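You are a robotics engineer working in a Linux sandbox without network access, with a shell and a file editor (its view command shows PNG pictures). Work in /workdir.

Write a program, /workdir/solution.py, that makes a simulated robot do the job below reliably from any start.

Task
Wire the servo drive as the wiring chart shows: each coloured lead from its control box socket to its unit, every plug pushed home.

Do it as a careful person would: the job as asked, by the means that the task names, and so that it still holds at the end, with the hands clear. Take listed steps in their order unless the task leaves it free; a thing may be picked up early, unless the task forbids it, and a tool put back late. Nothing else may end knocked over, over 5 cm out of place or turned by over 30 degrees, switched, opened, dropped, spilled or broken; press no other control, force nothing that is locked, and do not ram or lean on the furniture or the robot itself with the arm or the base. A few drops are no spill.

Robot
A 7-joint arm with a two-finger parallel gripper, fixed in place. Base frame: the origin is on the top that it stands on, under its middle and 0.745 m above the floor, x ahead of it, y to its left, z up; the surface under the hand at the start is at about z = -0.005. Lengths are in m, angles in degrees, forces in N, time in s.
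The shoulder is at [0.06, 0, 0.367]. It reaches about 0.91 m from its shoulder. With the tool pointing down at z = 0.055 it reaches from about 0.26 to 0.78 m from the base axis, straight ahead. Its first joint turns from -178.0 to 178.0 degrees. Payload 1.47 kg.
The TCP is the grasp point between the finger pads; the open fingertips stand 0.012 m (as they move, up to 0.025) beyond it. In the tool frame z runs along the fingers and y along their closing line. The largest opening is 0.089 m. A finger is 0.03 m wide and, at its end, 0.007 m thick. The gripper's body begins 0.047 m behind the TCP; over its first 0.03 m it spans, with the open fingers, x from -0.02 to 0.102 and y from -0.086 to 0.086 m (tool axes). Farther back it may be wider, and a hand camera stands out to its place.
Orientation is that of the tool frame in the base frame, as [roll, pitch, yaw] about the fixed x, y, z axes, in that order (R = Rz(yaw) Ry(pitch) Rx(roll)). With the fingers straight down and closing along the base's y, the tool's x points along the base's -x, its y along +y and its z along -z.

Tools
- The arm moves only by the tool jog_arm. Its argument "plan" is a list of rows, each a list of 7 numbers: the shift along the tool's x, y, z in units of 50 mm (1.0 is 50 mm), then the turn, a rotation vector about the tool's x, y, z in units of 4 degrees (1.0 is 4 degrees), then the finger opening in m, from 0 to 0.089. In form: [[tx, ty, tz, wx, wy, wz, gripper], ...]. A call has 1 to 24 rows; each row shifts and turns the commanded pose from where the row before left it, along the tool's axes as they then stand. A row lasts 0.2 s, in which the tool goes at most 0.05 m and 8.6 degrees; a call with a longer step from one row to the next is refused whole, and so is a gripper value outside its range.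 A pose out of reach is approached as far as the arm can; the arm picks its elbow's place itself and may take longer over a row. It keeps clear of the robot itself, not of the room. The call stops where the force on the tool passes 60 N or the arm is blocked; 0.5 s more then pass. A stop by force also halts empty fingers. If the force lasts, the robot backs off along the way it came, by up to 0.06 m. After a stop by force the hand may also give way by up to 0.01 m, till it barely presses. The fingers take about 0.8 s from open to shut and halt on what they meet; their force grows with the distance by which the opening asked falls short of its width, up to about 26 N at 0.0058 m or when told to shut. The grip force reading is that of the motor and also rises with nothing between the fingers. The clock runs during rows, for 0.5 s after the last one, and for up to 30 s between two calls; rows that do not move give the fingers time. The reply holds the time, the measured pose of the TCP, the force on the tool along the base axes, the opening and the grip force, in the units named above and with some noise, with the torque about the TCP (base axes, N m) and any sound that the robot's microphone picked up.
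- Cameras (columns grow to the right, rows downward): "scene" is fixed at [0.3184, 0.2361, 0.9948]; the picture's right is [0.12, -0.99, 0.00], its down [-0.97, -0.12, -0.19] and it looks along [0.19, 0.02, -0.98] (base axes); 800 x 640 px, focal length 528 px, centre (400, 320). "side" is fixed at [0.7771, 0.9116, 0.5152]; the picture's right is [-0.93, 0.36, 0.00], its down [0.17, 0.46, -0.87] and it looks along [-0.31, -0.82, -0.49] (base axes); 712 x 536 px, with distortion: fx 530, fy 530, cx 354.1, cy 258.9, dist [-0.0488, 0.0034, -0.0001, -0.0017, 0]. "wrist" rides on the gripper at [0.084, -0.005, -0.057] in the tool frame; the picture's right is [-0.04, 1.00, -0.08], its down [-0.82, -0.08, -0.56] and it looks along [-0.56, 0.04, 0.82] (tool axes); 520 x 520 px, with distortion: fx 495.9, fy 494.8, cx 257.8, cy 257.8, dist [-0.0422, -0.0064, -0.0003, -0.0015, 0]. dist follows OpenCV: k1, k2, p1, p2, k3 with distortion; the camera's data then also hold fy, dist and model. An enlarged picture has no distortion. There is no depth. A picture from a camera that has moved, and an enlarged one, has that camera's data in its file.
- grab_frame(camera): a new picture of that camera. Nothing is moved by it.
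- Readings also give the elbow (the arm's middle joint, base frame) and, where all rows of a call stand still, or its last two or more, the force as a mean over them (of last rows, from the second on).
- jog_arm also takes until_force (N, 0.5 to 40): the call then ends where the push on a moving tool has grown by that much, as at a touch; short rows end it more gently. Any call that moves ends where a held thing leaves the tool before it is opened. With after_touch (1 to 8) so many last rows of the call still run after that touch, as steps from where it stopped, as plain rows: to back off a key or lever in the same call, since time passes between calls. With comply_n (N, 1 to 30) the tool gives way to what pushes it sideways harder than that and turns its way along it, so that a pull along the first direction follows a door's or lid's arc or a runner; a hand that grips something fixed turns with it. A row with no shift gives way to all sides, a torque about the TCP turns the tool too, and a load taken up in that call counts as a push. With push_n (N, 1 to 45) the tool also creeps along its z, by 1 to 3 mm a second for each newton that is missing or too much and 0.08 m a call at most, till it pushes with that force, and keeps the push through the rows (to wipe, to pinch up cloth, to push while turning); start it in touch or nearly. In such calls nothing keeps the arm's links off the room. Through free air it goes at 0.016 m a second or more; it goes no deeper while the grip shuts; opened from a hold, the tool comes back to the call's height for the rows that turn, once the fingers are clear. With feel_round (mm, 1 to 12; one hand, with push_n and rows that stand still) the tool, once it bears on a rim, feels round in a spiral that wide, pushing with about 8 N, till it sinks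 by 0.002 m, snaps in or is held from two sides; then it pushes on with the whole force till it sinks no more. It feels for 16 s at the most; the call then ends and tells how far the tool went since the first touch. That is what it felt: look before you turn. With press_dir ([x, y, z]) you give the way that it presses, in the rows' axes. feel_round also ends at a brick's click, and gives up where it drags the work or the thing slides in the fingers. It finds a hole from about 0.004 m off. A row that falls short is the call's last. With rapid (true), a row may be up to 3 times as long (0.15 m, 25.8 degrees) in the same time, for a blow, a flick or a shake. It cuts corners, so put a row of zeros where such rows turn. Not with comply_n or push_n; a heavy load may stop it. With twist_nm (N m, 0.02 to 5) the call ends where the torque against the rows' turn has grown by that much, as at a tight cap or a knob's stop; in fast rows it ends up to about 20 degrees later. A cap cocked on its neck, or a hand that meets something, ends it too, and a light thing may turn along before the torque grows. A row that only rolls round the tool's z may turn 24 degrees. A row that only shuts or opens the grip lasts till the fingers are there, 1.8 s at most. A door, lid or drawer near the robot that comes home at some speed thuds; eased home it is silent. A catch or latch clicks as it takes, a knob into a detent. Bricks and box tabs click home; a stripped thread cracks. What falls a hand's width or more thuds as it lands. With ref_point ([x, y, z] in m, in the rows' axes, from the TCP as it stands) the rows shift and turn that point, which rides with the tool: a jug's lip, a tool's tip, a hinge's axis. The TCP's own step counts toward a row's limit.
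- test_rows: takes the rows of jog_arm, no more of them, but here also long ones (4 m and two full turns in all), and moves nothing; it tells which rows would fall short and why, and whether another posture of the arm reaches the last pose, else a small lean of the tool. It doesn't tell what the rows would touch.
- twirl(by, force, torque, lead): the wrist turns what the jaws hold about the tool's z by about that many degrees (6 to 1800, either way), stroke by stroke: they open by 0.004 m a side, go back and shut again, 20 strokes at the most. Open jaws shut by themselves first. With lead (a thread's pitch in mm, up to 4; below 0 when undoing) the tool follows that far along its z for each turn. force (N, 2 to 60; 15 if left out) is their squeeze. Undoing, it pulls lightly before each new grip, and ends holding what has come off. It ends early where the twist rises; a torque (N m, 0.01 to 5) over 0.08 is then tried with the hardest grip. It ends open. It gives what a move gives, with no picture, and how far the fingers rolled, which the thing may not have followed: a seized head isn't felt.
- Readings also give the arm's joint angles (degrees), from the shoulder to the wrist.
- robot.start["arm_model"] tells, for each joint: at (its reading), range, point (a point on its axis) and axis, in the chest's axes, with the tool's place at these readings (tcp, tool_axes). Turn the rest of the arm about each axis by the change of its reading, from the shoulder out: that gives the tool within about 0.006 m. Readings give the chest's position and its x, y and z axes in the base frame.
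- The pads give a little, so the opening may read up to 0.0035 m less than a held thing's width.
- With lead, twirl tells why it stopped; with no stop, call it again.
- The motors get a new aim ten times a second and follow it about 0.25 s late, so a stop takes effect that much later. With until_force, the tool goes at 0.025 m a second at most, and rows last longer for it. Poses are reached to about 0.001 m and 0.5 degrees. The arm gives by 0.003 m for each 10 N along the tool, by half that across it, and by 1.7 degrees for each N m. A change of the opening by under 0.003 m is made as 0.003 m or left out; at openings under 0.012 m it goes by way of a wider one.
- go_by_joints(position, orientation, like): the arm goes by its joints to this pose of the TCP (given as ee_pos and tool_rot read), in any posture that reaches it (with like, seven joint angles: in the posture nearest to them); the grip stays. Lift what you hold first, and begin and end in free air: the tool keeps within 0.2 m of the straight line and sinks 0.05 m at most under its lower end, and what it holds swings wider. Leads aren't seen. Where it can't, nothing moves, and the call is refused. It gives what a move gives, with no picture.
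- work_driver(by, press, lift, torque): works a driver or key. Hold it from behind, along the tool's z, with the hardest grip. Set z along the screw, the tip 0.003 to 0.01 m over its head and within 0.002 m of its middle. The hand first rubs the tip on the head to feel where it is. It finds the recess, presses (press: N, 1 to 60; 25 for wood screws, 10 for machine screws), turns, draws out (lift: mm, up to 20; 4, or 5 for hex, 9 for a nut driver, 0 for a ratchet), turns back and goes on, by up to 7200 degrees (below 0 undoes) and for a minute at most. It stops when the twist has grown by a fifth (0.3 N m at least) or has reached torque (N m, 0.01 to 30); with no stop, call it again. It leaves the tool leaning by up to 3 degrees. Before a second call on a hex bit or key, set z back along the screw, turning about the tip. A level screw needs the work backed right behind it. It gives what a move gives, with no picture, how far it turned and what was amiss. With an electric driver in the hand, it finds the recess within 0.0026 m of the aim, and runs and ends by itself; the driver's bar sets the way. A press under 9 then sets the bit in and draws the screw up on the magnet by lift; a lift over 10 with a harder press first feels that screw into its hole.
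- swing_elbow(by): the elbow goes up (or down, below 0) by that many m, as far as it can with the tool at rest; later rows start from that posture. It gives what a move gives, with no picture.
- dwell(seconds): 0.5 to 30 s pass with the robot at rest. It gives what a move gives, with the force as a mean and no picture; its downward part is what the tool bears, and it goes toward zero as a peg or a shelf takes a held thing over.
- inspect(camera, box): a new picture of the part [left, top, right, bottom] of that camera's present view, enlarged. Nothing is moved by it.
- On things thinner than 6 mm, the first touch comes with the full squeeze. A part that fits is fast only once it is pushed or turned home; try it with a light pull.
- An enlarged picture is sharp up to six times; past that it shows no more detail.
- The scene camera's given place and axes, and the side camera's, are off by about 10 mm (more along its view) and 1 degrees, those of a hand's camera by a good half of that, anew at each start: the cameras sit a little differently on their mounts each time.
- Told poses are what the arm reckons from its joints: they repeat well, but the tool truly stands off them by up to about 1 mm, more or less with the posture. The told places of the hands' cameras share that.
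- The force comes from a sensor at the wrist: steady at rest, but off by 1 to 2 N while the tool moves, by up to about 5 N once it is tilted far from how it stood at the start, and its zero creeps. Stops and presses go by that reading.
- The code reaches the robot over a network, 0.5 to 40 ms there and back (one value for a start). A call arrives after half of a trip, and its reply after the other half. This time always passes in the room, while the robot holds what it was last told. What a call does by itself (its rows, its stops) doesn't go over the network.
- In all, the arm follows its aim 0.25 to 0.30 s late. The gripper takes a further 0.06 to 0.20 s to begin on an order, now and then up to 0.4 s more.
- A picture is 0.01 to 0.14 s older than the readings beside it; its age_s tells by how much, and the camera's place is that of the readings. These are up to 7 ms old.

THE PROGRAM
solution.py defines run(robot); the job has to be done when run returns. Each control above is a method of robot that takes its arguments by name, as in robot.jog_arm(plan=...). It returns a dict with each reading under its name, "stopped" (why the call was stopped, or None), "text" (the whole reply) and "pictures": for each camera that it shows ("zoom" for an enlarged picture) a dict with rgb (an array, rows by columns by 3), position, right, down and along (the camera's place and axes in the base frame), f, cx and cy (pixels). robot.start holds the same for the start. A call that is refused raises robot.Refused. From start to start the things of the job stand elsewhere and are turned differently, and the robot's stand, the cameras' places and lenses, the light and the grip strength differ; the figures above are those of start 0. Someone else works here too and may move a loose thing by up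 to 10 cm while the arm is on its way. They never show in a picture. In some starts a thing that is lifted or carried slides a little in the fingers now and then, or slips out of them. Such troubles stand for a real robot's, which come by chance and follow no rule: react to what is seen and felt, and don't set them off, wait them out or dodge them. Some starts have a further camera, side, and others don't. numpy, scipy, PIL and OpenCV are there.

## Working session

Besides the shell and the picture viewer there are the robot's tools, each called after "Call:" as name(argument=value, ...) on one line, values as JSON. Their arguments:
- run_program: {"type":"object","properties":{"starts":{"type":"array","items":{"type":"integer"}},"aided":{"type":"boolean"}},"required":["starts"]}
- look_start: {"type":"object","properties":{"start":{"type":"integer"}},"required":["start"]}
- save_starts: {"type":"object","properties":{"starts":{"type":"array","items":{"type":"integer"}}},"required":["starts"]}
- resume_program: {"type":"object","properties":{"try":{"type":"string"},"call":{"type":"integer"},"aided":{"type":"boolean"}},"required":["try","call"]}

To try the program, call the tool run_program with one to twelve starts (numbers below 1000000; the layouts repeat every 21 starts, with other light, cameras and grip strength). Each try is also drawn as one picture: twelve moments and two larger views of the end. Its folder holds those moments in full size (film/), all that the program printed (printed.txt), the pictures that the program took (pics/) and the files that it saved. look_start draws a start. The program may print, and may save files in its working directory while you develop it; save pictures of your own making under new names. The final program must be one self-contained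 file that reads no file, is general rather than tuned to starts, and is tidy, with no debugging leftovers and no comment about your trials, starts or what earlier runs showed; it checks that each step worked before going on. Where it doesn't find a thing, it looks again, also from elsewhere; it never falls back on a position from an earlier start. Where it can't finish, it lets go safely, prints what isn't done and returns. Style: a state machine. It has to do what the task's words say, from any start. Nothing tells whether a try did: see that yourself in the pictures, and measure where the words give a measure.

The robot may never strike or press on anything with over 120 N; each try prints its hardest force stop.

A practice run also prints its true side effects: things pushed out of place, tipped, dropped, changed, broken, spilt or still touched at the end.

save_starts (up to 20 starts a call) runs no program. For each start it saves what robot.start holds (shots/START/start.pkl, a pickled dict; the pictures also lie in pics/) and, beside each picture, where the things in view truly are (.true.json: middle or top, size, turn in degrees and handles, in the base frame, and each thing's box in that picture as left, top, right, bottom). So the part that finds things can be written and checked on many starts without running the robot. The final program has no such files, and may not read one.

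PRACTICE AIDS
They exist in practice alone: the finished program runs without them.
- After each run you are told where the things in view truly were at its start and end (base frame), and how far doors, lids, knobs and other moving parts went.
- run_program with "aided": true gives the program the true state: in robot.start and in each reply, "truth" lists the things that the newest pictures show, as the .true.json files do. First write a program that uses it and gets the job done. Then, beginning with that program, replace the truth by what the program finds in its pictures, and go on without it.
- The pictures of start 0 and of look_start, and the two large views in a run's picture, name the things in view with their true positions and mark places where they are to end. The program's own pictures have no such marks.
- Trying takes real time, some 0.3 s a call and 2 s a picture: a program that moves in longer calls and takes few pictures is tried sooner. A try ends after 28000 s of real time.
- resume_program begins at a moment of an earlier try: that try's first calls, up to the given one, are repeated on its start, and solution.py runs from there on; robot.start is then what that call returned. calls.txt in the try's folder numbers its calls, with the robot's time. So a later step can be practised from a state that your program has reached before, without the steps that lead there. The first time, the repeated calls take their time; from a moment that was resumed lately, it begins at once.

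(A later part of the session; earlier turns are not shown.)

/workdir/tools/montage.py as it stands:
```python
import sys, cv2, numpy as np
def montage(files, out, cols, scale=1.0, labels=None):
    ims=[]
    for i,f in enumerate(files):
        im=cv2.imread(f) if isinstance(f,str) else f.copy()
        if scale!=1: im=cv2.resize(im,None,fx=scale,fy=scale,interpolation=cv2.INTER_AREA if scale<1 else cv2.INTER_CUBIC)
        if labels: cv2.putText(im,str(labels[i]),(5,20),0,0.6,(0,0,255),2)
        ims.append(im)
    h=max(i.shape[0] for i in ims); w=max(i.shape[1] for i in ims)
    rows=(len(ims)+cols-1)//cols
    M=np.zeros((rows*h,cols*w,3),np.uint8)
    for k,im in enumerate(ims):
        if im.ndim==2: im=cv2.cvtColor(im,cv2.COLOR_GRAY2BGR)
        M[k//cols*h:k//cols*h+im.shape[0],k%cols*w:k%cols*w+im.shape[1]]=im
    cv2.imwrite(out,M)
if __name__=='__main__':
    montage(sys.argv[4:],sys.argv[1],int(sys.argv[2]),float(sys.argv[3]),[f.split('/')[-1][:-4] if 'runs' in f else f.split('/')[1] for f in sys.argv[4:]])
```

```bash
cd /workdir && grep -E "^  (27[6-9]|28[1-3]|30[3-7]) " runs/013_start3/trace.txt | cut -c1-290; grep -E "^  (25[4-9]) " runs/013_start6/trace.txt | cut -c1-290;  python tools/montage.py view/a.png 4 0.75 $(ls runs/013_start0/plan*.png | tail -n +2| head -12) $(ls runs/013_start6/plan*.png | tail -n +2 | head -12); ls runs/013_start0/side* | head -20
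```

```text
  276 grab_frame {'camera': 'wrist'} []
  277 jog_arm {'plan': 5} 527.3 [0.1012, -0.2876, 0.0753] [179.9, 11.9, -73.7] F [-0.1, 0.0, -0.1] g 0.0236 q [-31, 16, -44, 154, 23, 28, -24] []
  278 jog_arm {'plan': 13, 'until_force': 4} 530.4 [0.0986, -0.2778, 0.0272] [179.9, 11.9, -73.7] F [0.1, 0.1, -0.2] g 0.0236 q [-43, 26, -29, 152, 39, 21, -35] []
  279 jog_arm {'plan': 3} 532.0 [0.0986, -0.2779, 0.0272] [179.9, 11.9, -73.7] F [0.1, 0.2, 0.2] g 0.0163 q [-43, 26, -29, 152, 39, 21, -35] []
  281 jog_arm {'plan': 24, 'until_force': 6} 548.0 [0.3468, -0.1188, 0.1003] [-154.1, 10.8, -176.9] F [-0.3, -0.3, -0.3] g 0.0167 q [57, 31, -58, 145, 176, -7, 9] []
  282 jog_arm {'plan': 4, 'until_force': 6} 550.5 [0.3557, -0.1379, 0.06] [-154.1, 10.8, -176.9] F [0.0, -0.4, -0.3] g 0.0167 q [46, 39, -46, 142, 167, 0, 22] []
  283 grab_frame {'camera': 'wrist'} []
  303 jog_arm {'plan': 3} 579.7 [0.3674, -0.1361, 0.0617] [-154.3, 11.0, -177.0] F [-0.2, -0.2, 0.0] g 0.0255 q [48, 40, -44, 142, 155, -1, 37] []
  304 jog_arm {'plan': 3} 580.9 [0.351, -0.1022, 0.1317] [-154.3, 11.0, -177.0] F [-0.3, -0.3, -0.3] g 0.0255 q [65, 25, -57, 147, 153, -14, 38] []
  305 jog_arm {'plan': 12} 584.5 [0.2185, -0.4246, 0.2992] [179.6, 0.6, 178.1] F [-0.1, -0.1, 0.1] g 0.0889 q [-86, 30, 24, 84, 168, -69, -58] []
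  306 jog_arm {'plan': 10} 586.4 [0.1186, -0.5504, 0.3413] [-174.4, -4.9, 177.6] F [-0.1, -0.1, 0.1] g 0.0889 q [-86, 60, 26, 24, 151, -94, -74] ['out of reach, approached as far as the arm can: row 5 (row 5: joint 6 at its end (1 is at the shoulder); short']
  307 jog_arm {'plan': 3} 588.3 [0.1187, -0.5504, 0.3412] [-174.4, -4.9, 177.6] F [-0.1, -0.1, 0.1] g 0.0258 q [-86, 60, 26, 24, 151, -94, -74] []
  254 grab_frame {'camera': 'wrist'} []
  255 jog_arm {'plan': 5} 497.6 [0.653, -0.3462, 0.065] [179.9, -0.1, -45.2] F [-0.3, -1.0, 0.8] g 0.0185 q [-26, 64, -8, 61, 9, 55, 11] []
  256 jog_arm {'plan': 13, 'until_force': 4} 501.1 [0.6537, -0.3461, 0.0184] [179.9, -0.1, -45.2] F [-0.4, -1.1, 1.0] g 0.0185 q [-26, 71, -8, 58, 9, 52, 11] ['stopped in row 13: the force on the tool changed by as much as was asked; the commanded pose now lies on the r']
  257 jog_arm {'plan': 3} 502.9 [0.6537, -0.3461, 0.0183] [179.9, -0.1, -45.2] F [-0.3, -1.1, 0.7] g 0.0025 q [-26, 71, -8, 58, 9, 52, 11] []
  258 grab_frame {'camera': 'wrist'} []
  259 jog_arm {'plan': 3, 'until_force': 6} 504.9 [0.6713, -0.375, 0.0249] [-179.9, 0.1, -53.5] F [-0.6, -0.7, 0.2] g 0.0027 q [-30, 90, -9, 21, 9, 70, 20] ['out of reach, approached as far as the arm can: row 3 (row 3: the arm is stretched; short by 0.013 m and 3.0 d']
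runs/013_start0/side0120.png
runs/013_start0/side0122.png
runs/013_start0/side0124.png
runs/013_start0/side0126.png
runs/013_start0/side0128.png
runs/013_start0/side0130.png
runs/013_start0/side0181.png
runs/013_start0/side0183.png
runs/013_start0/side0185.png
runs/013_start0/side0187.png
runs/013_start0/side0238.png
runs/013_start0/side0240.png
runs/013_start0/side0242.png
runs/013_start0/side0244.png
runs/013_start0/side0246.png
runs/013_start0/side0248.png
runs/013_start0/side0332.png
runs/013_start0/side0334.png
runs/013_start0/side0336.png
runs/013_start0/side0338.png
```

View /workdir/view/a.png

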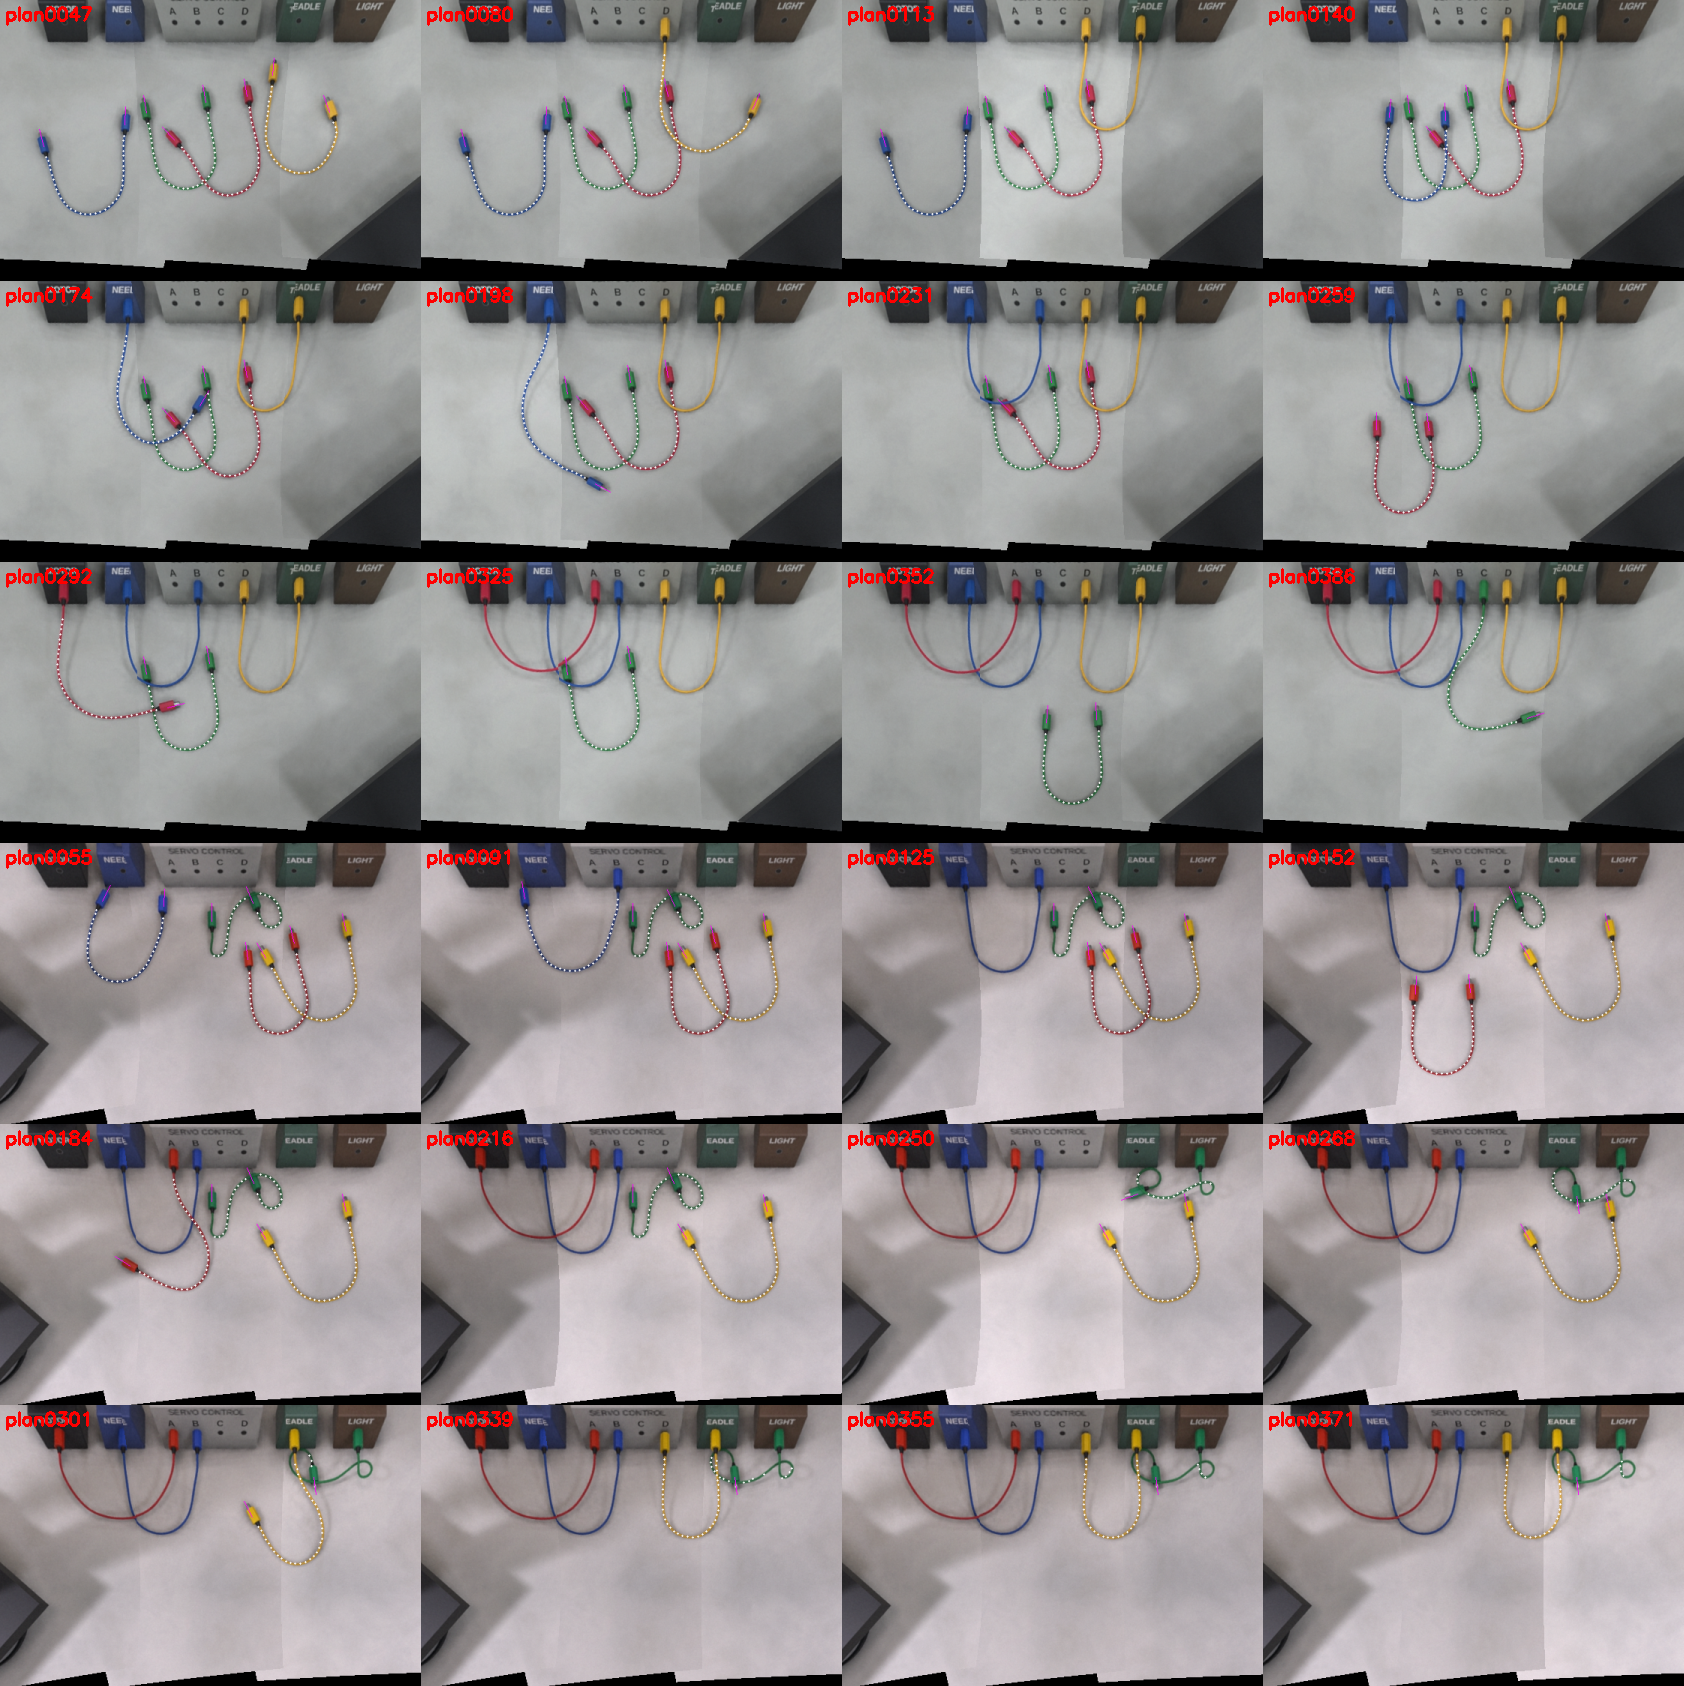

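```bash
cd /workdir && wc -l src/*.py && cat src/a_base.py src/b_arm.py
```

```text
  183 src/a_base.py
  105 src/b_arm.py
   81 src/c_row.py
   59 src/d_room.py
   49 src/dev.py
  209 src/e_leads.py
   61 src/f_chart.py
  235 src/g_plan.py
  280 src/h_job.py
 1262 total
"""Wires the servo drive as its chart shows.

A state machine (class Job) finds the row of units, measures the sockets, reads the chart and then takes one plug
after the other to its socket. Lengths are in m, angles in degrees, forces in N.
"""
from collections import Counter
from dataclasses import dataclass, replace
from functools import cache
from itertools import product

import cv2
import numpy as np
from scipy import ndimage
from scipy.optimize import least_squares, linear_sum_assignment
from scipy.spatial.distance import cdist
from scipy.spatial.transform import Rotation

UP = np.array([0.0, 0.0, 1.0])
COLOURS = ("red", "yellow", "green", "blue")

# The hand.
WIDE = 0.089                # full opening
TIP = 0.0245                # nearly shut fingertips beyond the TCP
PINCH = 0.018               # opening round a cable
LEAN, UNIT_LEAN = 4.0, 12.0     # the hand leans back from a plug's pin, which keeps its body off the tall units

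# Rough shapes of the things; places and exact sizes are measured.
SOCKET_HEIGHT = 0.042
SOCKET_RADIUS = 0.0047
SOCKET_PITCH = 0.042
BOX_HEIGHT = 0.088
UNIT_DEPTH = 0.07
UNIT_PLACES = (-0.28, -0.17, 0.17, 0.28)
PLUG_RADIUS = 0.0082
BODY, PIN, BOOT = 0.029, 0.012, 0.009       # lengths of a plug's coloured body, its pin and its black boot
CABLE_RADIUS = 0.002
CABLE_LENGTH = 0.345
SPREAD = 0.085              # how far to either side the plugs of a lead hang when it is held by its middle


class Trouble(Exception):
    """A step did not work."""


# ---------------------------------------------------------------------------------------------------- geometry

def toward(heading):
    return np.array([np.cos(np.radians(heading)), np.sin(np.radians(heading)), 0.0])


def heading_of(vector):
    return float(np.degrees(np.arctan2(vector[1], vector[0])))


def wrap(angle):
    return (angle + 180.0) % 360.0 - 180.0


def norm(vector):
    return np.linalg.norm(vector, axis=-1)


def gap(points, others):
    """The least distance, seen from above, between two sets of points."""
    return cdist(np.atleast_2d(points)[:, :2], np.atleast_2d(others)[:, :2]).min(initial=np.inf)


def corners(low, high):
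    return np.array(list(product(*zip(low, high))))


@dataclass(frozen=True)
class Frame:
    """Level axes at a place: to the right, ahead along the heading, and up."""
    origin: np.ndarray
    heading: float

    @property
    def axes(self):
        return np.array([toward(self.heading - 90), toward(self.heading), UP])

    def world(self, local):
        return self.origin + np.asarray(local, float) @ self.axes

    def local(self, world):
        return (np.asarray(world, float) - self.origin) @ self.axes.T


@dataclass(frozen=True)
class Pose:
    """A pose of the TCP. The camera looks along the heading, which is not wrapped, so that it tells the wrist's turn.
    With lean the fingers point ahead, with roll to the left."""
    at: np.ndarray
    heading: float
    lean: float = 0.0
    roll: float = 0.0

    @property
    def axes(self):
        turn = Rotation.from_euler("ZXY", [self.heading, self.roll, -self.lean], degrees=True)
        return turn.as_matrix() * [-1, 1, -1]

    @staticmethod
    def of(reading, near_heading):
        axes = Rotation.from_euler("xyz", reading["tool_rot"], degrees=True).as_matrix()
        heading, roll, pitch = Rotation.from_matrix(axes * [-1, 1, -1]).as_euler("ZXY", degrees=True)
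        return Pose(np.array(reading["ee_pos"], float), near_heading + wrap(heading - near_heading), -pitch, roll)

    def world(self, local):
        return self.at + np.asarray(local, float) @ self.axes.T

    def local(self, world):
        return (np.asarray(world, float) - self.at) @ self.axes

    def shifted(self, shift):
        return replace(self, at=self.at + shift)

    def placing(self, local, world):
        """The pose of the same attitude that has a point of the tool at a place."""
        return self.shifted(world - self.world(local))

    def blend(self, other, share):
        return Pose(*(a + share * (b - a) for a, b in zip(vars(self).values(), vars(other).values())))


class View:
    """A picture with its camera. The error is a shift and a turn of the camera, in its own axes."""

    def __init__(self, picture, error=np.zeros(6)):
        told = np.array([picture["right"], picture["down"], picture["along"]], float)
        self.picture = picture
        self.rgb = np.ascontiguousarray(picture["rgb"], np.uint8)
        self.eye = np.array(picture["position"], float) + error[:3] @ told
        self.axes = Rotation.from_rotvec(error[3:]).as_matrix() @ told
        self.focal = np.array([picture["f"], picture.get("fy", picture["f"])], float)
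        self.centre = np.array([picture["cx"], picture["cy"]], float) - 0.5
        self.dist = np.array(picture.get("dist", np.zeros(5)), float)

    def project(self, points):
        seen = (np.asarray(points, float) - self.eye) @ self.axes.T
        x, y = np.moveaxis(seen[..., :2] / np.maximum(seen[..., 2:], 0.01), -1, 0)
        k1, k2, p1, p2, k3 = self.dist
        rr = np.minimum(x * x + y * y, 1.0)
        radial = 1 + rr * (k1 + rr * (k2 + rr * k3)) + 2 * (p1 * y + p2 * x)
        return np.stack([x * radial + p2 * rr, y * radial + p1 * rr], -1) * self.focal + self.centre

    def shows(self, points, border=2):
        pixels = self.project(points)
        return np.all((pixels >= border) & (pixels < np.array(self.rgb.shape[1::-1]) - 1 - border), -1)

    def sample(self, points, image=None):
        """The picture, or an image of its size, at a two-dimensional array of places."""
        pixels = self.project(points).astype(np.float32)
        image = self.rgb if image is None else image
        return cv2.remap(image, pixels, None, cv2.INTER_LINEAR, borderMode=cv2.BORDER_REPLICATE)

    def marks(self, points, mask):
        return self.sample(points, mask.astype(np.float32)) > 0.5

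    def covered(self, solids):
        """The mask of the pixels that convex solids, each given by its corners, cover."""
        mask = np.zeros(self.rgb.shape[:2], np.uint8)
        for solid in solids:
            if ((solid - self.eye) @ self.axes[2]).max() > 0.02:
                cv2.fillConvexPoly(mask, cv2.convexHull(self.project(solid).round().astype(np.int32)), 1)
        return mask > 0


def grid(origin, across, down, width, height, step):
    """Places on a plane round the origin, as the rows and columns of an image."""
    columns = np.arange(-round(width / step / 2), round(width / step / 2) + 1) * step
    rows = np.arange(-round(height / step / 2), round(height / step / 2) + 1) * step
    return origin + columns[None, :, None] * across + rows[:, None, None] * down


def peak(score):
    return np.unravel_index(np.argmax(score), score.shape)


def correlate(image, kernel):
    return cv2.filter2D(image.astype(np.float32), -1, kernel.astype(np.float32), borderType=cv2.BORDER_REPLICATE)


# ----------------------------------------------------------------------------------------------------- the arm

class Arm:
    """Moves the tool through poses and keeps track of the commanded one."""

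    def __init__(self, robot):
        self.robot = robot
        self.reading = start = robot.start
        model = start["arm_model"]
        joints = np.array(model["point"], float)
        self.shoulder = np.array(start["chest position"], float) + joints[1]
        self.stretch = norm(joints[3] - joints[1]) + norm(joints[5] - joints[3])
        wrist = (joints[5] - model["tcp"]) @ Pose.of(start, 0.0).axes
        self.wrist_back, self.wrist_aside = -wrist[2], norm(wrist[:2])
        self.home_azimuth = heading_of(np.array(start["ee_pos"]) - self.shoulder)
        self.aim = Pose.of(start, 180 + self.home_azimuth - start["joint angles"][6])
        self.opening = WIDE
        self.camera_error = np.zeros(6)
        self.first_pose = self.aim
        self.sounds = ""

    @property
    def pose(self):
        return Pose.of(self.reading, self.aim.heading)

    @property
    def force(self):
        return np.array(self.reading.get("mean force", self.reading["contact_force"]), float)

    @property
    def width(self):
        return self.reading["grip_width"]

    def azimuth(self, place):
        return heading_of(place - self.shoulder)

    def wrist_turn(self, pose):
        """The last joint's angle at this pose with the elbow up."""
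        return 180 + self.azimuth(pose.world([0, 0, -self.wrist_back])) - pose.heading

    def reaches(self, pose, spare=0.012):
        flange = pose.local(self.shoulder) + [0, 0, self.wrist_back]
        distance = np.hypot(norm(flange[:2]) - self.wrist_aside, flange[2])
        nearest = gap(pose.world([[0, 0, 0], [0, 0, -self.wrist_back]]), self.shoulder)
        return distance < self.stretch - spare and nearest > 0.2 + 2 * spare and abs(self.wrist_turn(pose)) < 180

    def looking_at(self, target, distance, attitude):
        """The pose of that attitude which has the target in the middle of the hand camera's picture."""
        view = View(self.robot.start["pictures"]["wrist"], self.camera_error)
        return attitude.placing(self.first_pose.local(view.eye + distance * view.axes[2]), target)

    def look(self):
        return View(self.robot.grab_frame(camera="wrist")["pictures"]["wrist"], self.camera_error)

    def steps(self, poses, step, turn):
        """Poses along the way and the rows that lead to them."""
        way, rows, last = [], [], self.aim
        for pose in poses:
            angle = norm([pose.heading - last.heading, pose.lean - last.lean, pose.roll - last.roll])
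            count = int(max(1, np.ceil(norm(pose.at - last.at) / step), np.ceil(angle / turn)))
            way += [last.blend(pose, (i + 1) / count) for i in range(count)]
            last = pose
        for before, after in zip([self.aim] + way, way):
            spin = Rotation.from_matrix(before.axes.T @ after.axes).as_rotvec(degrees=True)
            rows.append([*(before.local(after.at) / 0.05).tolist(), *(spin / 4).tolist(), self.opening])
        return way, rows

    def can_follow(self, poses):
        for coarse in (1, 2, 4, 8):
            rows = self.steps(poses, 0.1 * coarse, 20 * coarse)[1]
            if len(rows) <= 24:
                return "would fall short" not in self.robot.test_rows(plan=rows)
        return False

    def jog(self, rows, **options):
        self.reading = self.robot.jog_arm(plan=rows, **options)
        self.sounds += str(self.reading.get("heard", ""))

    def move(self, *poses, step=0.04, turn=6.0, settle=0, **options):
        """Goes through the poses; False where the arm was stopped or fell short."""
        way, rows = self.steps(poses + poses[-1:] * settle, step, turn)
        for first in range(0, len(rows), 24):
            self.jog(rows[first:first + 24], **options)
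            self.aim = way[first:first + 24][-1]
            if self.reading["stopped"] or "out of reach" in self.reading["text"]:
                self.aim = self.pose
                return False
        return True

    def go(self, *poses, **options):
        if not self.move(*poses, **options):
            raise Trouble(f"the arm did not get there ({self.reading['stopped'] or 'out of reach'})")

    def swing_to(self, pose):
        """Goes to a pose by the joints and ends with the elbow up and the arm untwisted."""
        like = [self.azimuth(pose.at), 0, 0, 120, 0, 60, self.wrist_turn(pose)]
        orientation = Rotation.from_matrix(pose.axes).as_euler("xyz", degrees=True)
        self.reading = self.robot.go_by_joints(position=pose.at.tolist(), orientation=orientation.tolist(), like=like)
        self.aim = Pose.of(self.reading, 180 + like[0] - self.reading["joint angles"][6])

    def grip(self, opening):
        self.opening = float(opening)
        self.move(self.aim, settle=2)
```

```bash
cd /workdir && cat src/c_row.py src/d_room.py
```

```text
# --------------------------------------------------------------------------------------- the units and sockets

def find_control_box(view, middle, size, step, headings):
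    """Matches the top of the control box, with its display and keys. Gives the score and the frame of the row:
    on the table, at the middle of the box's front, heading into the box."""
    places = grid(middle, toward(0), toward(90), size, size, step)
    image = np.log(view.sample(places).mean(2) + 10.0)
    shown = view.shows(places)
    patch = grid(np.zeros(3), toward(0), toward(90), 0.19, 0.19, step)
    best = (-1.0, None)
    for heading in headings:
        right, ahead, _ = np.moveaxis(Frame(np.zeros(3), heading).local(patch), -1, 0)
        top = (abs(right) < 0.086) & (abs(ahead) < 0.033)
        display = (abs(right + 0.026) < 0.031) & (abs(ahead + 0.007) < 0.014)
        keys = (abs(ahead - 0.024) < 0.006) & (abs(right % 0.042 - 0.021) < 0.013)
        light = ~(display | keys)
        weight = top / top.sum()
        pattern = (light - light[top].mean()) / light[top].std() * weight
        variance = np.maximum(correlate(image ** 2, weight) - correlate(image, weight) ** 2, 0)
        score = correlate(image, pattern) / np.sqrt(variance + 0.02) * shown
        if score.max() > best[0]:
            front = places[peak(score)] - UNIT_DEPTH / 2 * toward(heading) - BOX_HEIGHT * UP
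            best = (float(score.max()), Frame(front, float(heading)))
    return best


def hole_scores(view, places, step):
    """How well each place of a front face is ringed, all round, by the edge of a dark hole."""
    image = cv2.GaussianBlur(np.log(view.sample(places).mean(2) + 12.0).astype(np.float32), (0, 0), 0.0003 / step)
    down, across = np.gradient(image, step * 1000)
    best = np.zeros_like(image)
    for radius in np.array([0.92, 1.0, 1.08]) * SOCKET_RADIUS / step:
        edges = []
        for angle in np.arange(0, 360, 11.25):
            x, y, _ = toward(angle)
            shift = np.array([[1, 0, -x * radius], [0, 1, -y * radius]])
            edges.append(cv2.warpAffine((x * across + y * down).astype(np.float32), shift, image.shape[::-1]))
        best = np.maximum(best, np.mean(edges, 0) - 0.8 * np.std(edges, 0))
    return best * view.shows(places, 14)


def find_holes(view, row, middle, width, height, count):
    """The places of the best few holes on a part of the front faces, from left to right."""
    step = 0.0004
    places = grid(middle, row.axes[0], -UP, width, height, step)
    score = hole_scores(view, places, step)
    found = []
    while len(found) < count and score.max() > 0.015:
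        r, c = peak(score)
        near = np.s_[max(r - 3, 0):r + 4, max(c - 3, 0):c + 4]
        weight = np.maximum(score[near] - 0.5 * score[r, c], 0)
        found.append((places[near] * weight[..., None]).sum((0, 1)) / weight.sum())
        score[:, max(c - 70, 0):c + 70] = 0
    return sorted(found, key=lambda place: row.local(place)[0])


def adjust(sightings, row, sockets, camera_error):
    """Fits the line of sockets and the hand camera's error to sightings (socket, picture, pixel).
    Gives the row, the sockets, the error and each sighting's miss in pixels."""
    numbers = sorted(sockets)

    def model(x):
        frame = Frame(row.world(x[6:9]), row.heading + np.degrees(x[9]))
        offsets = x[10:].reshape(-1, 3)
        return frame, {n: frame.world(offset + SOCKET_HEIGHT * UP) for n, offset in zip(numbers, offsets)}

    def misses(x):
        places = model(x)[1]
        return np.array([View(picture, x[:6]).project(places[n]) - pixel for n, picture, pixel in sightings])

    def residuals(x):
        offsets = x[10:].reshape(-1, 3)
        return np.r_[misses(x).ravel() / 1.0, x[:3] / 0.005, x[3:6] / 0.01, x[6:9] / 0.03,
                     offsets[:, 1:].ravel() / 0.0005, offsets[:4, 0].sum() / 0.0005,
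                     (np.diff(offsets[:4, 0]) - SOCKET_PITCH) / 0.003]

    start = np.r_[camera_error, np.zeros(4), np.ravel([[row.local(sockets[n])[0], 0, 0] for n in numbers])]
    x = least_squares(residuals, start, loss="soft_l1", f_scale=2.0, x_scale=0.001).x
    return *model(x), x[:6], norm(misses(x))


# ----------------------------------------------------------------------------------------------- room to move

def finger_boxes(opening):
    """The fingers as boxes (low and high corner) in the tool's axes."""
    tip, inner = TIP - 0.0125 * (opening / WIDE) ** 3, opening / 2
    parts = [(0.015, 0.007, -0.025, tip), (0.011, 0.012, -0.025, tip - 0.004), (0.014, 0.02, -0.047, tip - 0.036),
             (0.008, 0.042, -0.085, tip - 0.055)]
    return [((-x, side * inner, top), (x, side * (inner + thick), end))
            for x, thick, top, end in parts for side in (-1, 1)]


@cache
def hand_points(opening):
    """Points that fill the fingers, the gripper's body, its camera and the wrist, in the tool's axes."""
    body = [((-0.02, -0.05, -0.08), (0.02, 0.05, -0.047)), ((-0.03, -0.05, -0.1), (0.03, 0.05, -0.08)),
            ((-0.04, -0.05, -0.29), (0.04, 0.05, -0.1)), ((-0.056, -0.02, -0.125), (-0.03, 0.02, -0.082)),
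            ((0.075, -0.02, -0.085), (0.112, 0.02, -0.047))]
    return np.array([point for low, high in finger_boxes(opening) + body for point in
                     product(*(np.linspace(a, b, int(abs(b - a) / 0.025) + 2) for a, b in zip(low, high)))])


def distance_to(boxes, points):
    """Each point's distance from the nearest of the boxes, which are given as (frame, low corner, high corner)."""
    distance = np.full(np.shape(points)[:-1], np.inf)
    for frame, low, high in boxes:
        local = frame.local(points)
        distance = np.minimum(distance, norm(np.maximum(np.maximum(low - local, local - high), 0)))
    return distance


class Room:
    """What the hand has to keep clear of, as boxes."""

    def __init__(self, row, unit_places):
        base = Frame(np.zeros(3), 90.0)
        self.table = row.origin[2]
        self.bodies = [(row, (-0.093, 0, 0), (0.093, UNIT_DEPTH, BOX_HEIGHT + 0.004))]
        self.bodies += [(row, (u - 0.042, 0, 0), (u + 0.042, UNIT_DEPTH, 0.076)) for u in unit_places]
        self.fittings = [(row, (u - half, 0.005, 0.07), (u + half, UNIT_DEPTH, top))
                         for u in unit_places for half, top in ((0.047, 0.135), (0.02, 0.17))]
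        self.stand = [(base, (-0.145, -0.13, -0.02), (0.14, 0.225, 0.102)), (base, (-0.04, -0.1, 0), (0.16, 0.1, 0.45))]
        self.chart = [(row, (-0.45, 0.09, 0), (0.45, 0.5, 0.42)), (row, (-2, 0.2, 0), (2, 1, 2))]
        self.plugs = {}

    @property
    def boxes(self):
        return self.bodies + self.fittings + self.stand + self.chart + list(self.plugs.values())

    def clearance(self, poses, opening):
        hand = hand_points(opening)
        points = np.array([pose.world(hand) for pose in poses])
        over_table = points[:, hand[:, 2] < -0.02, 2].min() - self.table
        return min(distance_to(self.boxes, points).min(), over_table)


def solids(boxes, margin=0.0):
    return [frame.world(corners(np.array(low) - margin, np.array(high) + margin)) for frame, low, high in boxes]
```

```bash
cd /workdir && cat src/e_leads.py src/f_chart.py
```

```text
# --------------------------------------------------------------------------------------------------- the leads

def colour_masks(view):
    """For each lead colour, the mask of its pixels. The grey that fills most of the picture gives the white balance."""
    rgb = cv2.GaussianBlur(view.rgb.astype(np.float32), (0, 0), 0.6)
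    value = rgb.max(2)
    grey = rgb[(value >= np.percentile(value, 35)) & (np.ptp(rgb, axis=2) < 0.3 * value)]
    if len(grey) > 100:
        rgb *= np.float32(150) / np.median(grey, 0)
    hue, saturation, value = cv2.split(cv2.cvtColor(rgb, cv2.COLOR_RGB2HSV))
    vivid = (saturation > np.maximum(0.2, 0.5 * cv2.dilate(saturation, disc(4)))) & (saturation * value > 14)
    bands = {"red": (355, 24), "yellow": (47, 22), "green": (132, 42), "blue": (220, 30)}
    return {colour: vivid & (abs(wrap(hue - middle)) < half) for colour, (middle, half) in bands.items()}


def disc(radius):
    size = 2 * max(1, int(round(radius))) + 1
    return cv2.getStructuringElement(cv2.MORPH_ELLIPSE, (size, size))


def morph(mask, operation, radius):
    return cv2.morphologyEx(mask.astype(np.uint8), operation, disc(radius)) > 0


def patches(mask):
    return ndimage.label(mask, np.ones((3, 3)))[0]


def prism(radius, back, front):
    """An eight-sided bar along the second axis, with a flat side down."""
    ring = np.array([toward(22.5 + 45 * i) for i in range(8)]) * radius / np.cos(np.pi / 8)
    return np.array([[x, end, z] for end in (back, front) for x, z, _ in ring])


@dataclass(frozen=True)
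class Plug:
    """A loose plug. Its frame is at the middle of its body and heads along its pin."""
    colour: str
    frame: Frame
    length: float
    miss: float

    @property
    def tail(self):
        return self.frame.world([0, -self.length / 2 - BOOT, 0])

    def outline(self):
        """Points round it on the table."""
        half = self.length / 2
        sides = [(side * PLUG_RADIUS, along, 0) for side in (-1, 0, 1) for along in np.linspace(-half, half, 6)]
        ends = [(side * 0.004, along, 0) for side in (-1, 1) for along in (half + PIN, half + PIN / 2, -half - BOOT)]
        return self.frame.world(sides + ends)


def fit_outline(view, mask, hidden, model, spread):
    """Fits a convex body, model(x) giving its corners, to the patch of the mask at model(0). The spread tells how
    far each x may stray. Gives x and the outline's mean miss in m, or None."""
    x = np.zeros(len(spread))
    scale = view.focal[0] / norm(model(x).mean(0) - view.eye)
    thick = morph(mask, cv2.MORPH_OPEN, 0.0032 * scale)
    thick = morph(thick, cv2.MORPH_DILATE, 0.0012 * scale) & mask
    unsure = morph(np.pad(hidden[1:-1, 1:-1], 1, constant_values=True), cv2.MORPH_DILATE, 2)
    directions = np.array([toward(angle)[:2] for angle in range(0, 360, 10)])
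    for margin in (0.005, 0.002):
        pixels = np.argwhere(thick & morph(view.covered([model(x)]), cv2.MORPH_DILATE, margin * scale))[:, ::-1]
        if len(pixels) < (0.008 * scale) ** 2:
            return None
        extremes = pixels[np.argmax(pixels @ directions.T, 0)]
        sure = ~unsure[extremes[:, 1], extremes[:, 0]]
        if sure.sum() < 8:
            return None
        seen = (extremes * directions).sum(1) + 0.3

        def misses(x):
            return ((view.project(model(x)) @ directions.T).max(0) - seen)[sure] / scale

        x = least_squares(lambda x: np.r_[misses(x) / 0.0008, x / spread], x, loss="soft_l1", x_scale=spread).x
    return x, float(np.abs(misses(x)).mean() + 0.001 * (1 - sure.mean()))


def plug_guesses(body, dark, known, step):
    """Row, column and turn of the plugs in a plan view: a coloured bar with a black boot and a cable behind it."""
    def patch(half_width, back, front):
        return np.array(list(product(np.linspace(-half_width, half_width, 5), np.linspace(back, front, 7))))

    sides = np.array(list(product((-0.012, 0.012), np.linspace(-0.013, 0.013, 7))))
    parts = [(patch(0.0065, -0.013, 0.013), np.where(known, body, 0.5), 1.0), (sides, body, -0.4),
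             (patch(0.006, 0.019, 0.025), body, -0.3), (patch(0.002, -0.023, -0.017), dark & known, 0.4),
             (patch(0.001, -0.034, -0.026), body, 0.2)]
    seeds = np.argwhere(ndimage.distance_transform_edt(body) * step > 0.0052)
    guesses = []
    while len(seeds) > 3 and len(guesses) < 2:
        scores = np.zeros((45, len(seeds)))
        for i, (points, image, weight) in product(range(45), parts):
            offsets = (points @ Frame(np.zeros(3), 90 + 8 * i).axes[:2, :2])[:, ::-1] / step
            cells = np.clip((seeds[:, None] + offsets).round().astype(int), 0, np.array(body.shape) - 1)
            scores[i] += weight * image[cells[..., 0], cells[..., 1]].mean(1)
        i, k = peak(scores)
        if scores[i, k] < 0.95:
            break
        guesses.append((*seeds[k], 8 * i))
        seeds = seeds[norm(seeds - seeds[k]) * step > 0.014]
    return guesses


class Table:
    """The loose plugs and the cables, as one or more pictures show them."""
    STEP = 0.001

    def __init__(self, views, row, room, middle, width, depth):
        self.plugs = []
        self.level = room.table + CABLE_RADIUS
        places = grid(np.r_[middle[:2], self.level], *row.axes[:2], width, depth, self.STEP)
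        nearest = np.full(places.shape[:2], np.inf)
        self.masks = {colour: np.zeros(places.shape[:2], bool) for colour in COLOURS}
        for view, hand in views:
            hidden = hand | view.covered(solids(room.bodies + list(room.plugs.values()), 0.003))
            masks = {colour: mask & ~hidden for colour, mask in colour_masks(view).items()}
            known = view.shows(places) & (row.local(places)[..., 1] < 0.075) & ~view.marks(places, hidden)
            plugs = self.find_plugs(view, masks, hidden, places + (PLUG_RADIUS - CABLE_RADIUS) * UP, known, row)
            self.plugs += plugs
            bodies = view.covered([plug.frame.world(prism(0.01, -0.018, 0.018)) for plug in plugs])
            off_centre = np.where(known, norm(view.project(places) - view.centre), np.inf)
            better = off_centre < nearest
            nearest[better] = off_centre[better]
            for colour in COLOURS:
                self.masks[colour][better] = self.slender(view.marks(places, masks[colour] & ~bodies))[better]
        found, self.plugs = sorted(self.plugs, key=lambda plug: plug.miss), []
        for plug in found:
            if all(norm(plug.frame.origin - other.frame.origin) > 0.012 for other in self.plugs):
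                self.plugs.append(plug)
        self.cables = {}
        for colour, mask in self.masks.items():
            labels = patches(mask)
            mask &= np.bincount(labels.ravel())[labels] > 30
            self.cables[colour] = places[::2, ::2][mask[::2, ::2]]

    def slender(self, mask):
        """A plan view without the patches that are too broad to be leads."""
        labels = patches(mask)
        broad = cv2.distanceTransform(mask.astype(np.uint8), cv2.DIST_L2, 3) * self.STEP > 0.022
        return mask & ~np.isin(labels, np.unique(labels[broad]))

    def find_plugs(self, view, masks, hidden, places, known, row):
        value = view.sample(places).max(2)
        dark = value < 0.45 * np.median(value[known]) if known.any() else known
        plugs = []
        for colour, mask in masks.items():
            body = self.slender(view.marks(places, mask) & known)
            for r, c, turn in plug_guesses(body, dark & ~body, known, self.STEP):
                def frame(x):
                    return Frame(places[r, c] + [x[0], x[1], 0], row.heading + wrap(turn + x[2]))

                def model(x):
                    return frame(x).world(prism(PLUG_RADIUS + x[3], -(BODY + x[4]) / 2, (BODY + x[4]) / 2))

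                fit = fit_outline(view, mask, hidden, model, np.array([0.01, 0.01, 15, 0.0005, 0.0015]))
                if fit and fit[1] < 0.0018:
                    plugs.append(Plug(colour, frame(fit[0]), BODY + fit[0][4], fit[1]))
        return plugs

    def loose(self, colour):
        return [plug for plug in self.plugs if plug.colour == colour][:2]

    def lies_on(self, upper, lower):
        """Whether one cable breaks the line of another."""
        mask = self.masks[lower]
        bridges = morph(mask, cv2.MORPH_DILATE, 6) & morph(self.masks[upper], cv2.MORPH_DILATE, 3)
        return len(np.unique(patches(mask | bridges)[mask])) < patches(mask).max()

    def follow(self, colour, start, direction):
        """Points along a cable, about a centimetre apart."""
        line = [np.r_[start[:2], self.level]]
        while len(line) < 40:
            offsets = self.cables[colour] - line[-1]
            distance = norm(offsets)
            ahead = (distance > 0.008) & (distance < 0.04) & (offsets @ direction > 0.8 * distance)
            if not ahead.any():
                break
            step = offsets[ahead & (distance < distance[ahead].min() + 0.004)].mean(0)
            line.append(line[-1] + step)
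            direction = step / norm(step)
        return line

    def stretch_at(self, colour, place, radius):
        """The middle and the direction of the stretch of a cable that is nearest to a place; None if none is near."""
        points = self.cables[colour]
        if not len(points) or norm((points - place)[:, :2]).min() > radius:
            return None
        points = points[norm(points - points[norm(points - place).argmin()]) < 0.015]
        return points.mean(0), np.linalg.svd(points - points.mean(0))[2][0]

    def line(self, colour):
        """As much of a cable as can be followed, from a plug's tail or else from its largest patch."""
        lines = [self.follow(colour, plug.tail, -plug.frame.axes[1]) for plug in self.loose(colour)]
        if max(map(len, lines), default=0) < 15 and len(self.cables[colour]):
            labels = patches(self.masks[colour])[::2, ::2]
            labels = labels[labels > 0]
            largest = self.cables[colour][labels == np.bincount(labels).argmax()]
            start, direction = self.stretch_at(colour, largest[len(largest) // 2], 0.01)
            lines.append(self.follow(colour, start, -direction)[:0:-1] + self.follow(colour, start, direction))
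        return np.reshape(max(lines, key=len, default=[]), (-1, 3))

    def points(self, colours):
        """Points of these leads' cables and loose plugs."""
        return np.concatenate([np.zeros((0, 3))] + [self.cables[colour] for colour in colours]
                              + [plug.outline() for plug in self.plugs if plug.colour in colours])


# --------------------------------------------------------------------------------------------------- the chart

def ink(grey, dark):
    """The upright strokes, dark or light, of a grey image."""
    image = cv2.GaussianBlur(np.log(grey + 10.0).astype(np.float32), (0, 0), 1.2)
    return (image - ndimage.gaussian_filter1d(image, 6, 1)) * (-1 if dark else 1)


def socket_label(view, row, socket, on_control_box):
    """The letter or name over a socket; None where the picture does not show it."""
    places = grid(socket + 0.021 * UP, row.axes[0], -UP, 0.018 if on_control_box else 0.07, 0.02, 0.0005)
    return ink(view.sample(places).mean(2), on_control_box) if view.shows(places).all() else None


def chart_bars(view, places):
    """The chart's coloured bars from top to bottom, each as its colour and the places of its two ends."""
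    step = norm(places[0, 1] - places[0, 0])
    bars = []
    for colour, mask in colour_masks(view).items():
        labels = patches(view.marks(places, mask) & view.shows(places))
        for n, (rows, columns) in enumerate(ndimage.find_objects(labels)):
            length = columns.stop - columns.start
            if not 0.08 < length * step < 0.28 or rows.stop - rows.start > 0.45 * length:
                continue
            cells = np.argwhere(labels == n + 1)
            along = (cells[:, 1] - columns.start) / length
            left, middle, right = (cells[abs(along - at) < 0.07] for at in (0.07, 0.5, 0.93))
            if min(len(left), len(right)) > 1.5 * len(middle):
                bars.append((colour, np.array([places[tuple(end.T)].mean(0) for end in (left, right)])))
    return sorted(bars, key=lambda bar: -bar[1][:, 2].mean())


def chart_lines(view, bars):
    """For each line of the chart, the letter to the left of its bar and the name to the right."""
    ends = np.array([[end, line] for line in range(len(bars)) for end in (0.07, 0.93)])
    to_pixels = cv2.findHomography(ends, view.project(np.concatenate([bar[1] for bar in bars])))[0]
    grey = view.rgb.mean(2).astype(np.float32)

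    def read(line, left, right):
        cells = np.stack(np.meshgrid(np.arange(left, right, 0.006), line + np.linspace(-0.6, 0.6, 60)), -1)
        pixels = cv2.perspectiveTransform(cells.astype(np.float32), to_pixels)
        return ink(cv2.remap(grey, pixels, None, cv2.INTER_LINEAR, borderMode=cv2.BORDER_REPLICATE), True)

    return [read(line, -0.36, 0.0) for line in range(4)], [read(line, 0.85, 1.85) for line in range(4)]


def likeness(printed, label):
    """How well the label, at the best of its sizes, matches a part of the printed image."""
    sizes = product(np.arange(0.45, 1.0, 0.02) * printed.shape[1], np.arange(0.4, 0.95, 0.17) * printed.shape[0])
    return max(cv2.matchTemplate(printed, cv2.resize(label, (int(width), int(height))), cv2.TM_CCOEFF_NORMED).max()
               for width, height in sizes)


def pair_up(printed, labels):
    """For each printed letter or name, the index of the socket that bears it; None where that is not clear."""
    alike = np.array([[max([likeness(line, label) for label in seen[-2:]], default=0) for seen in labels]
                      for line in printed])
    lines, choice = linear_sum_assignment(-alike)
    return choice if np.sort(alike[lines, choice])[1] > 0.7 else None
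```

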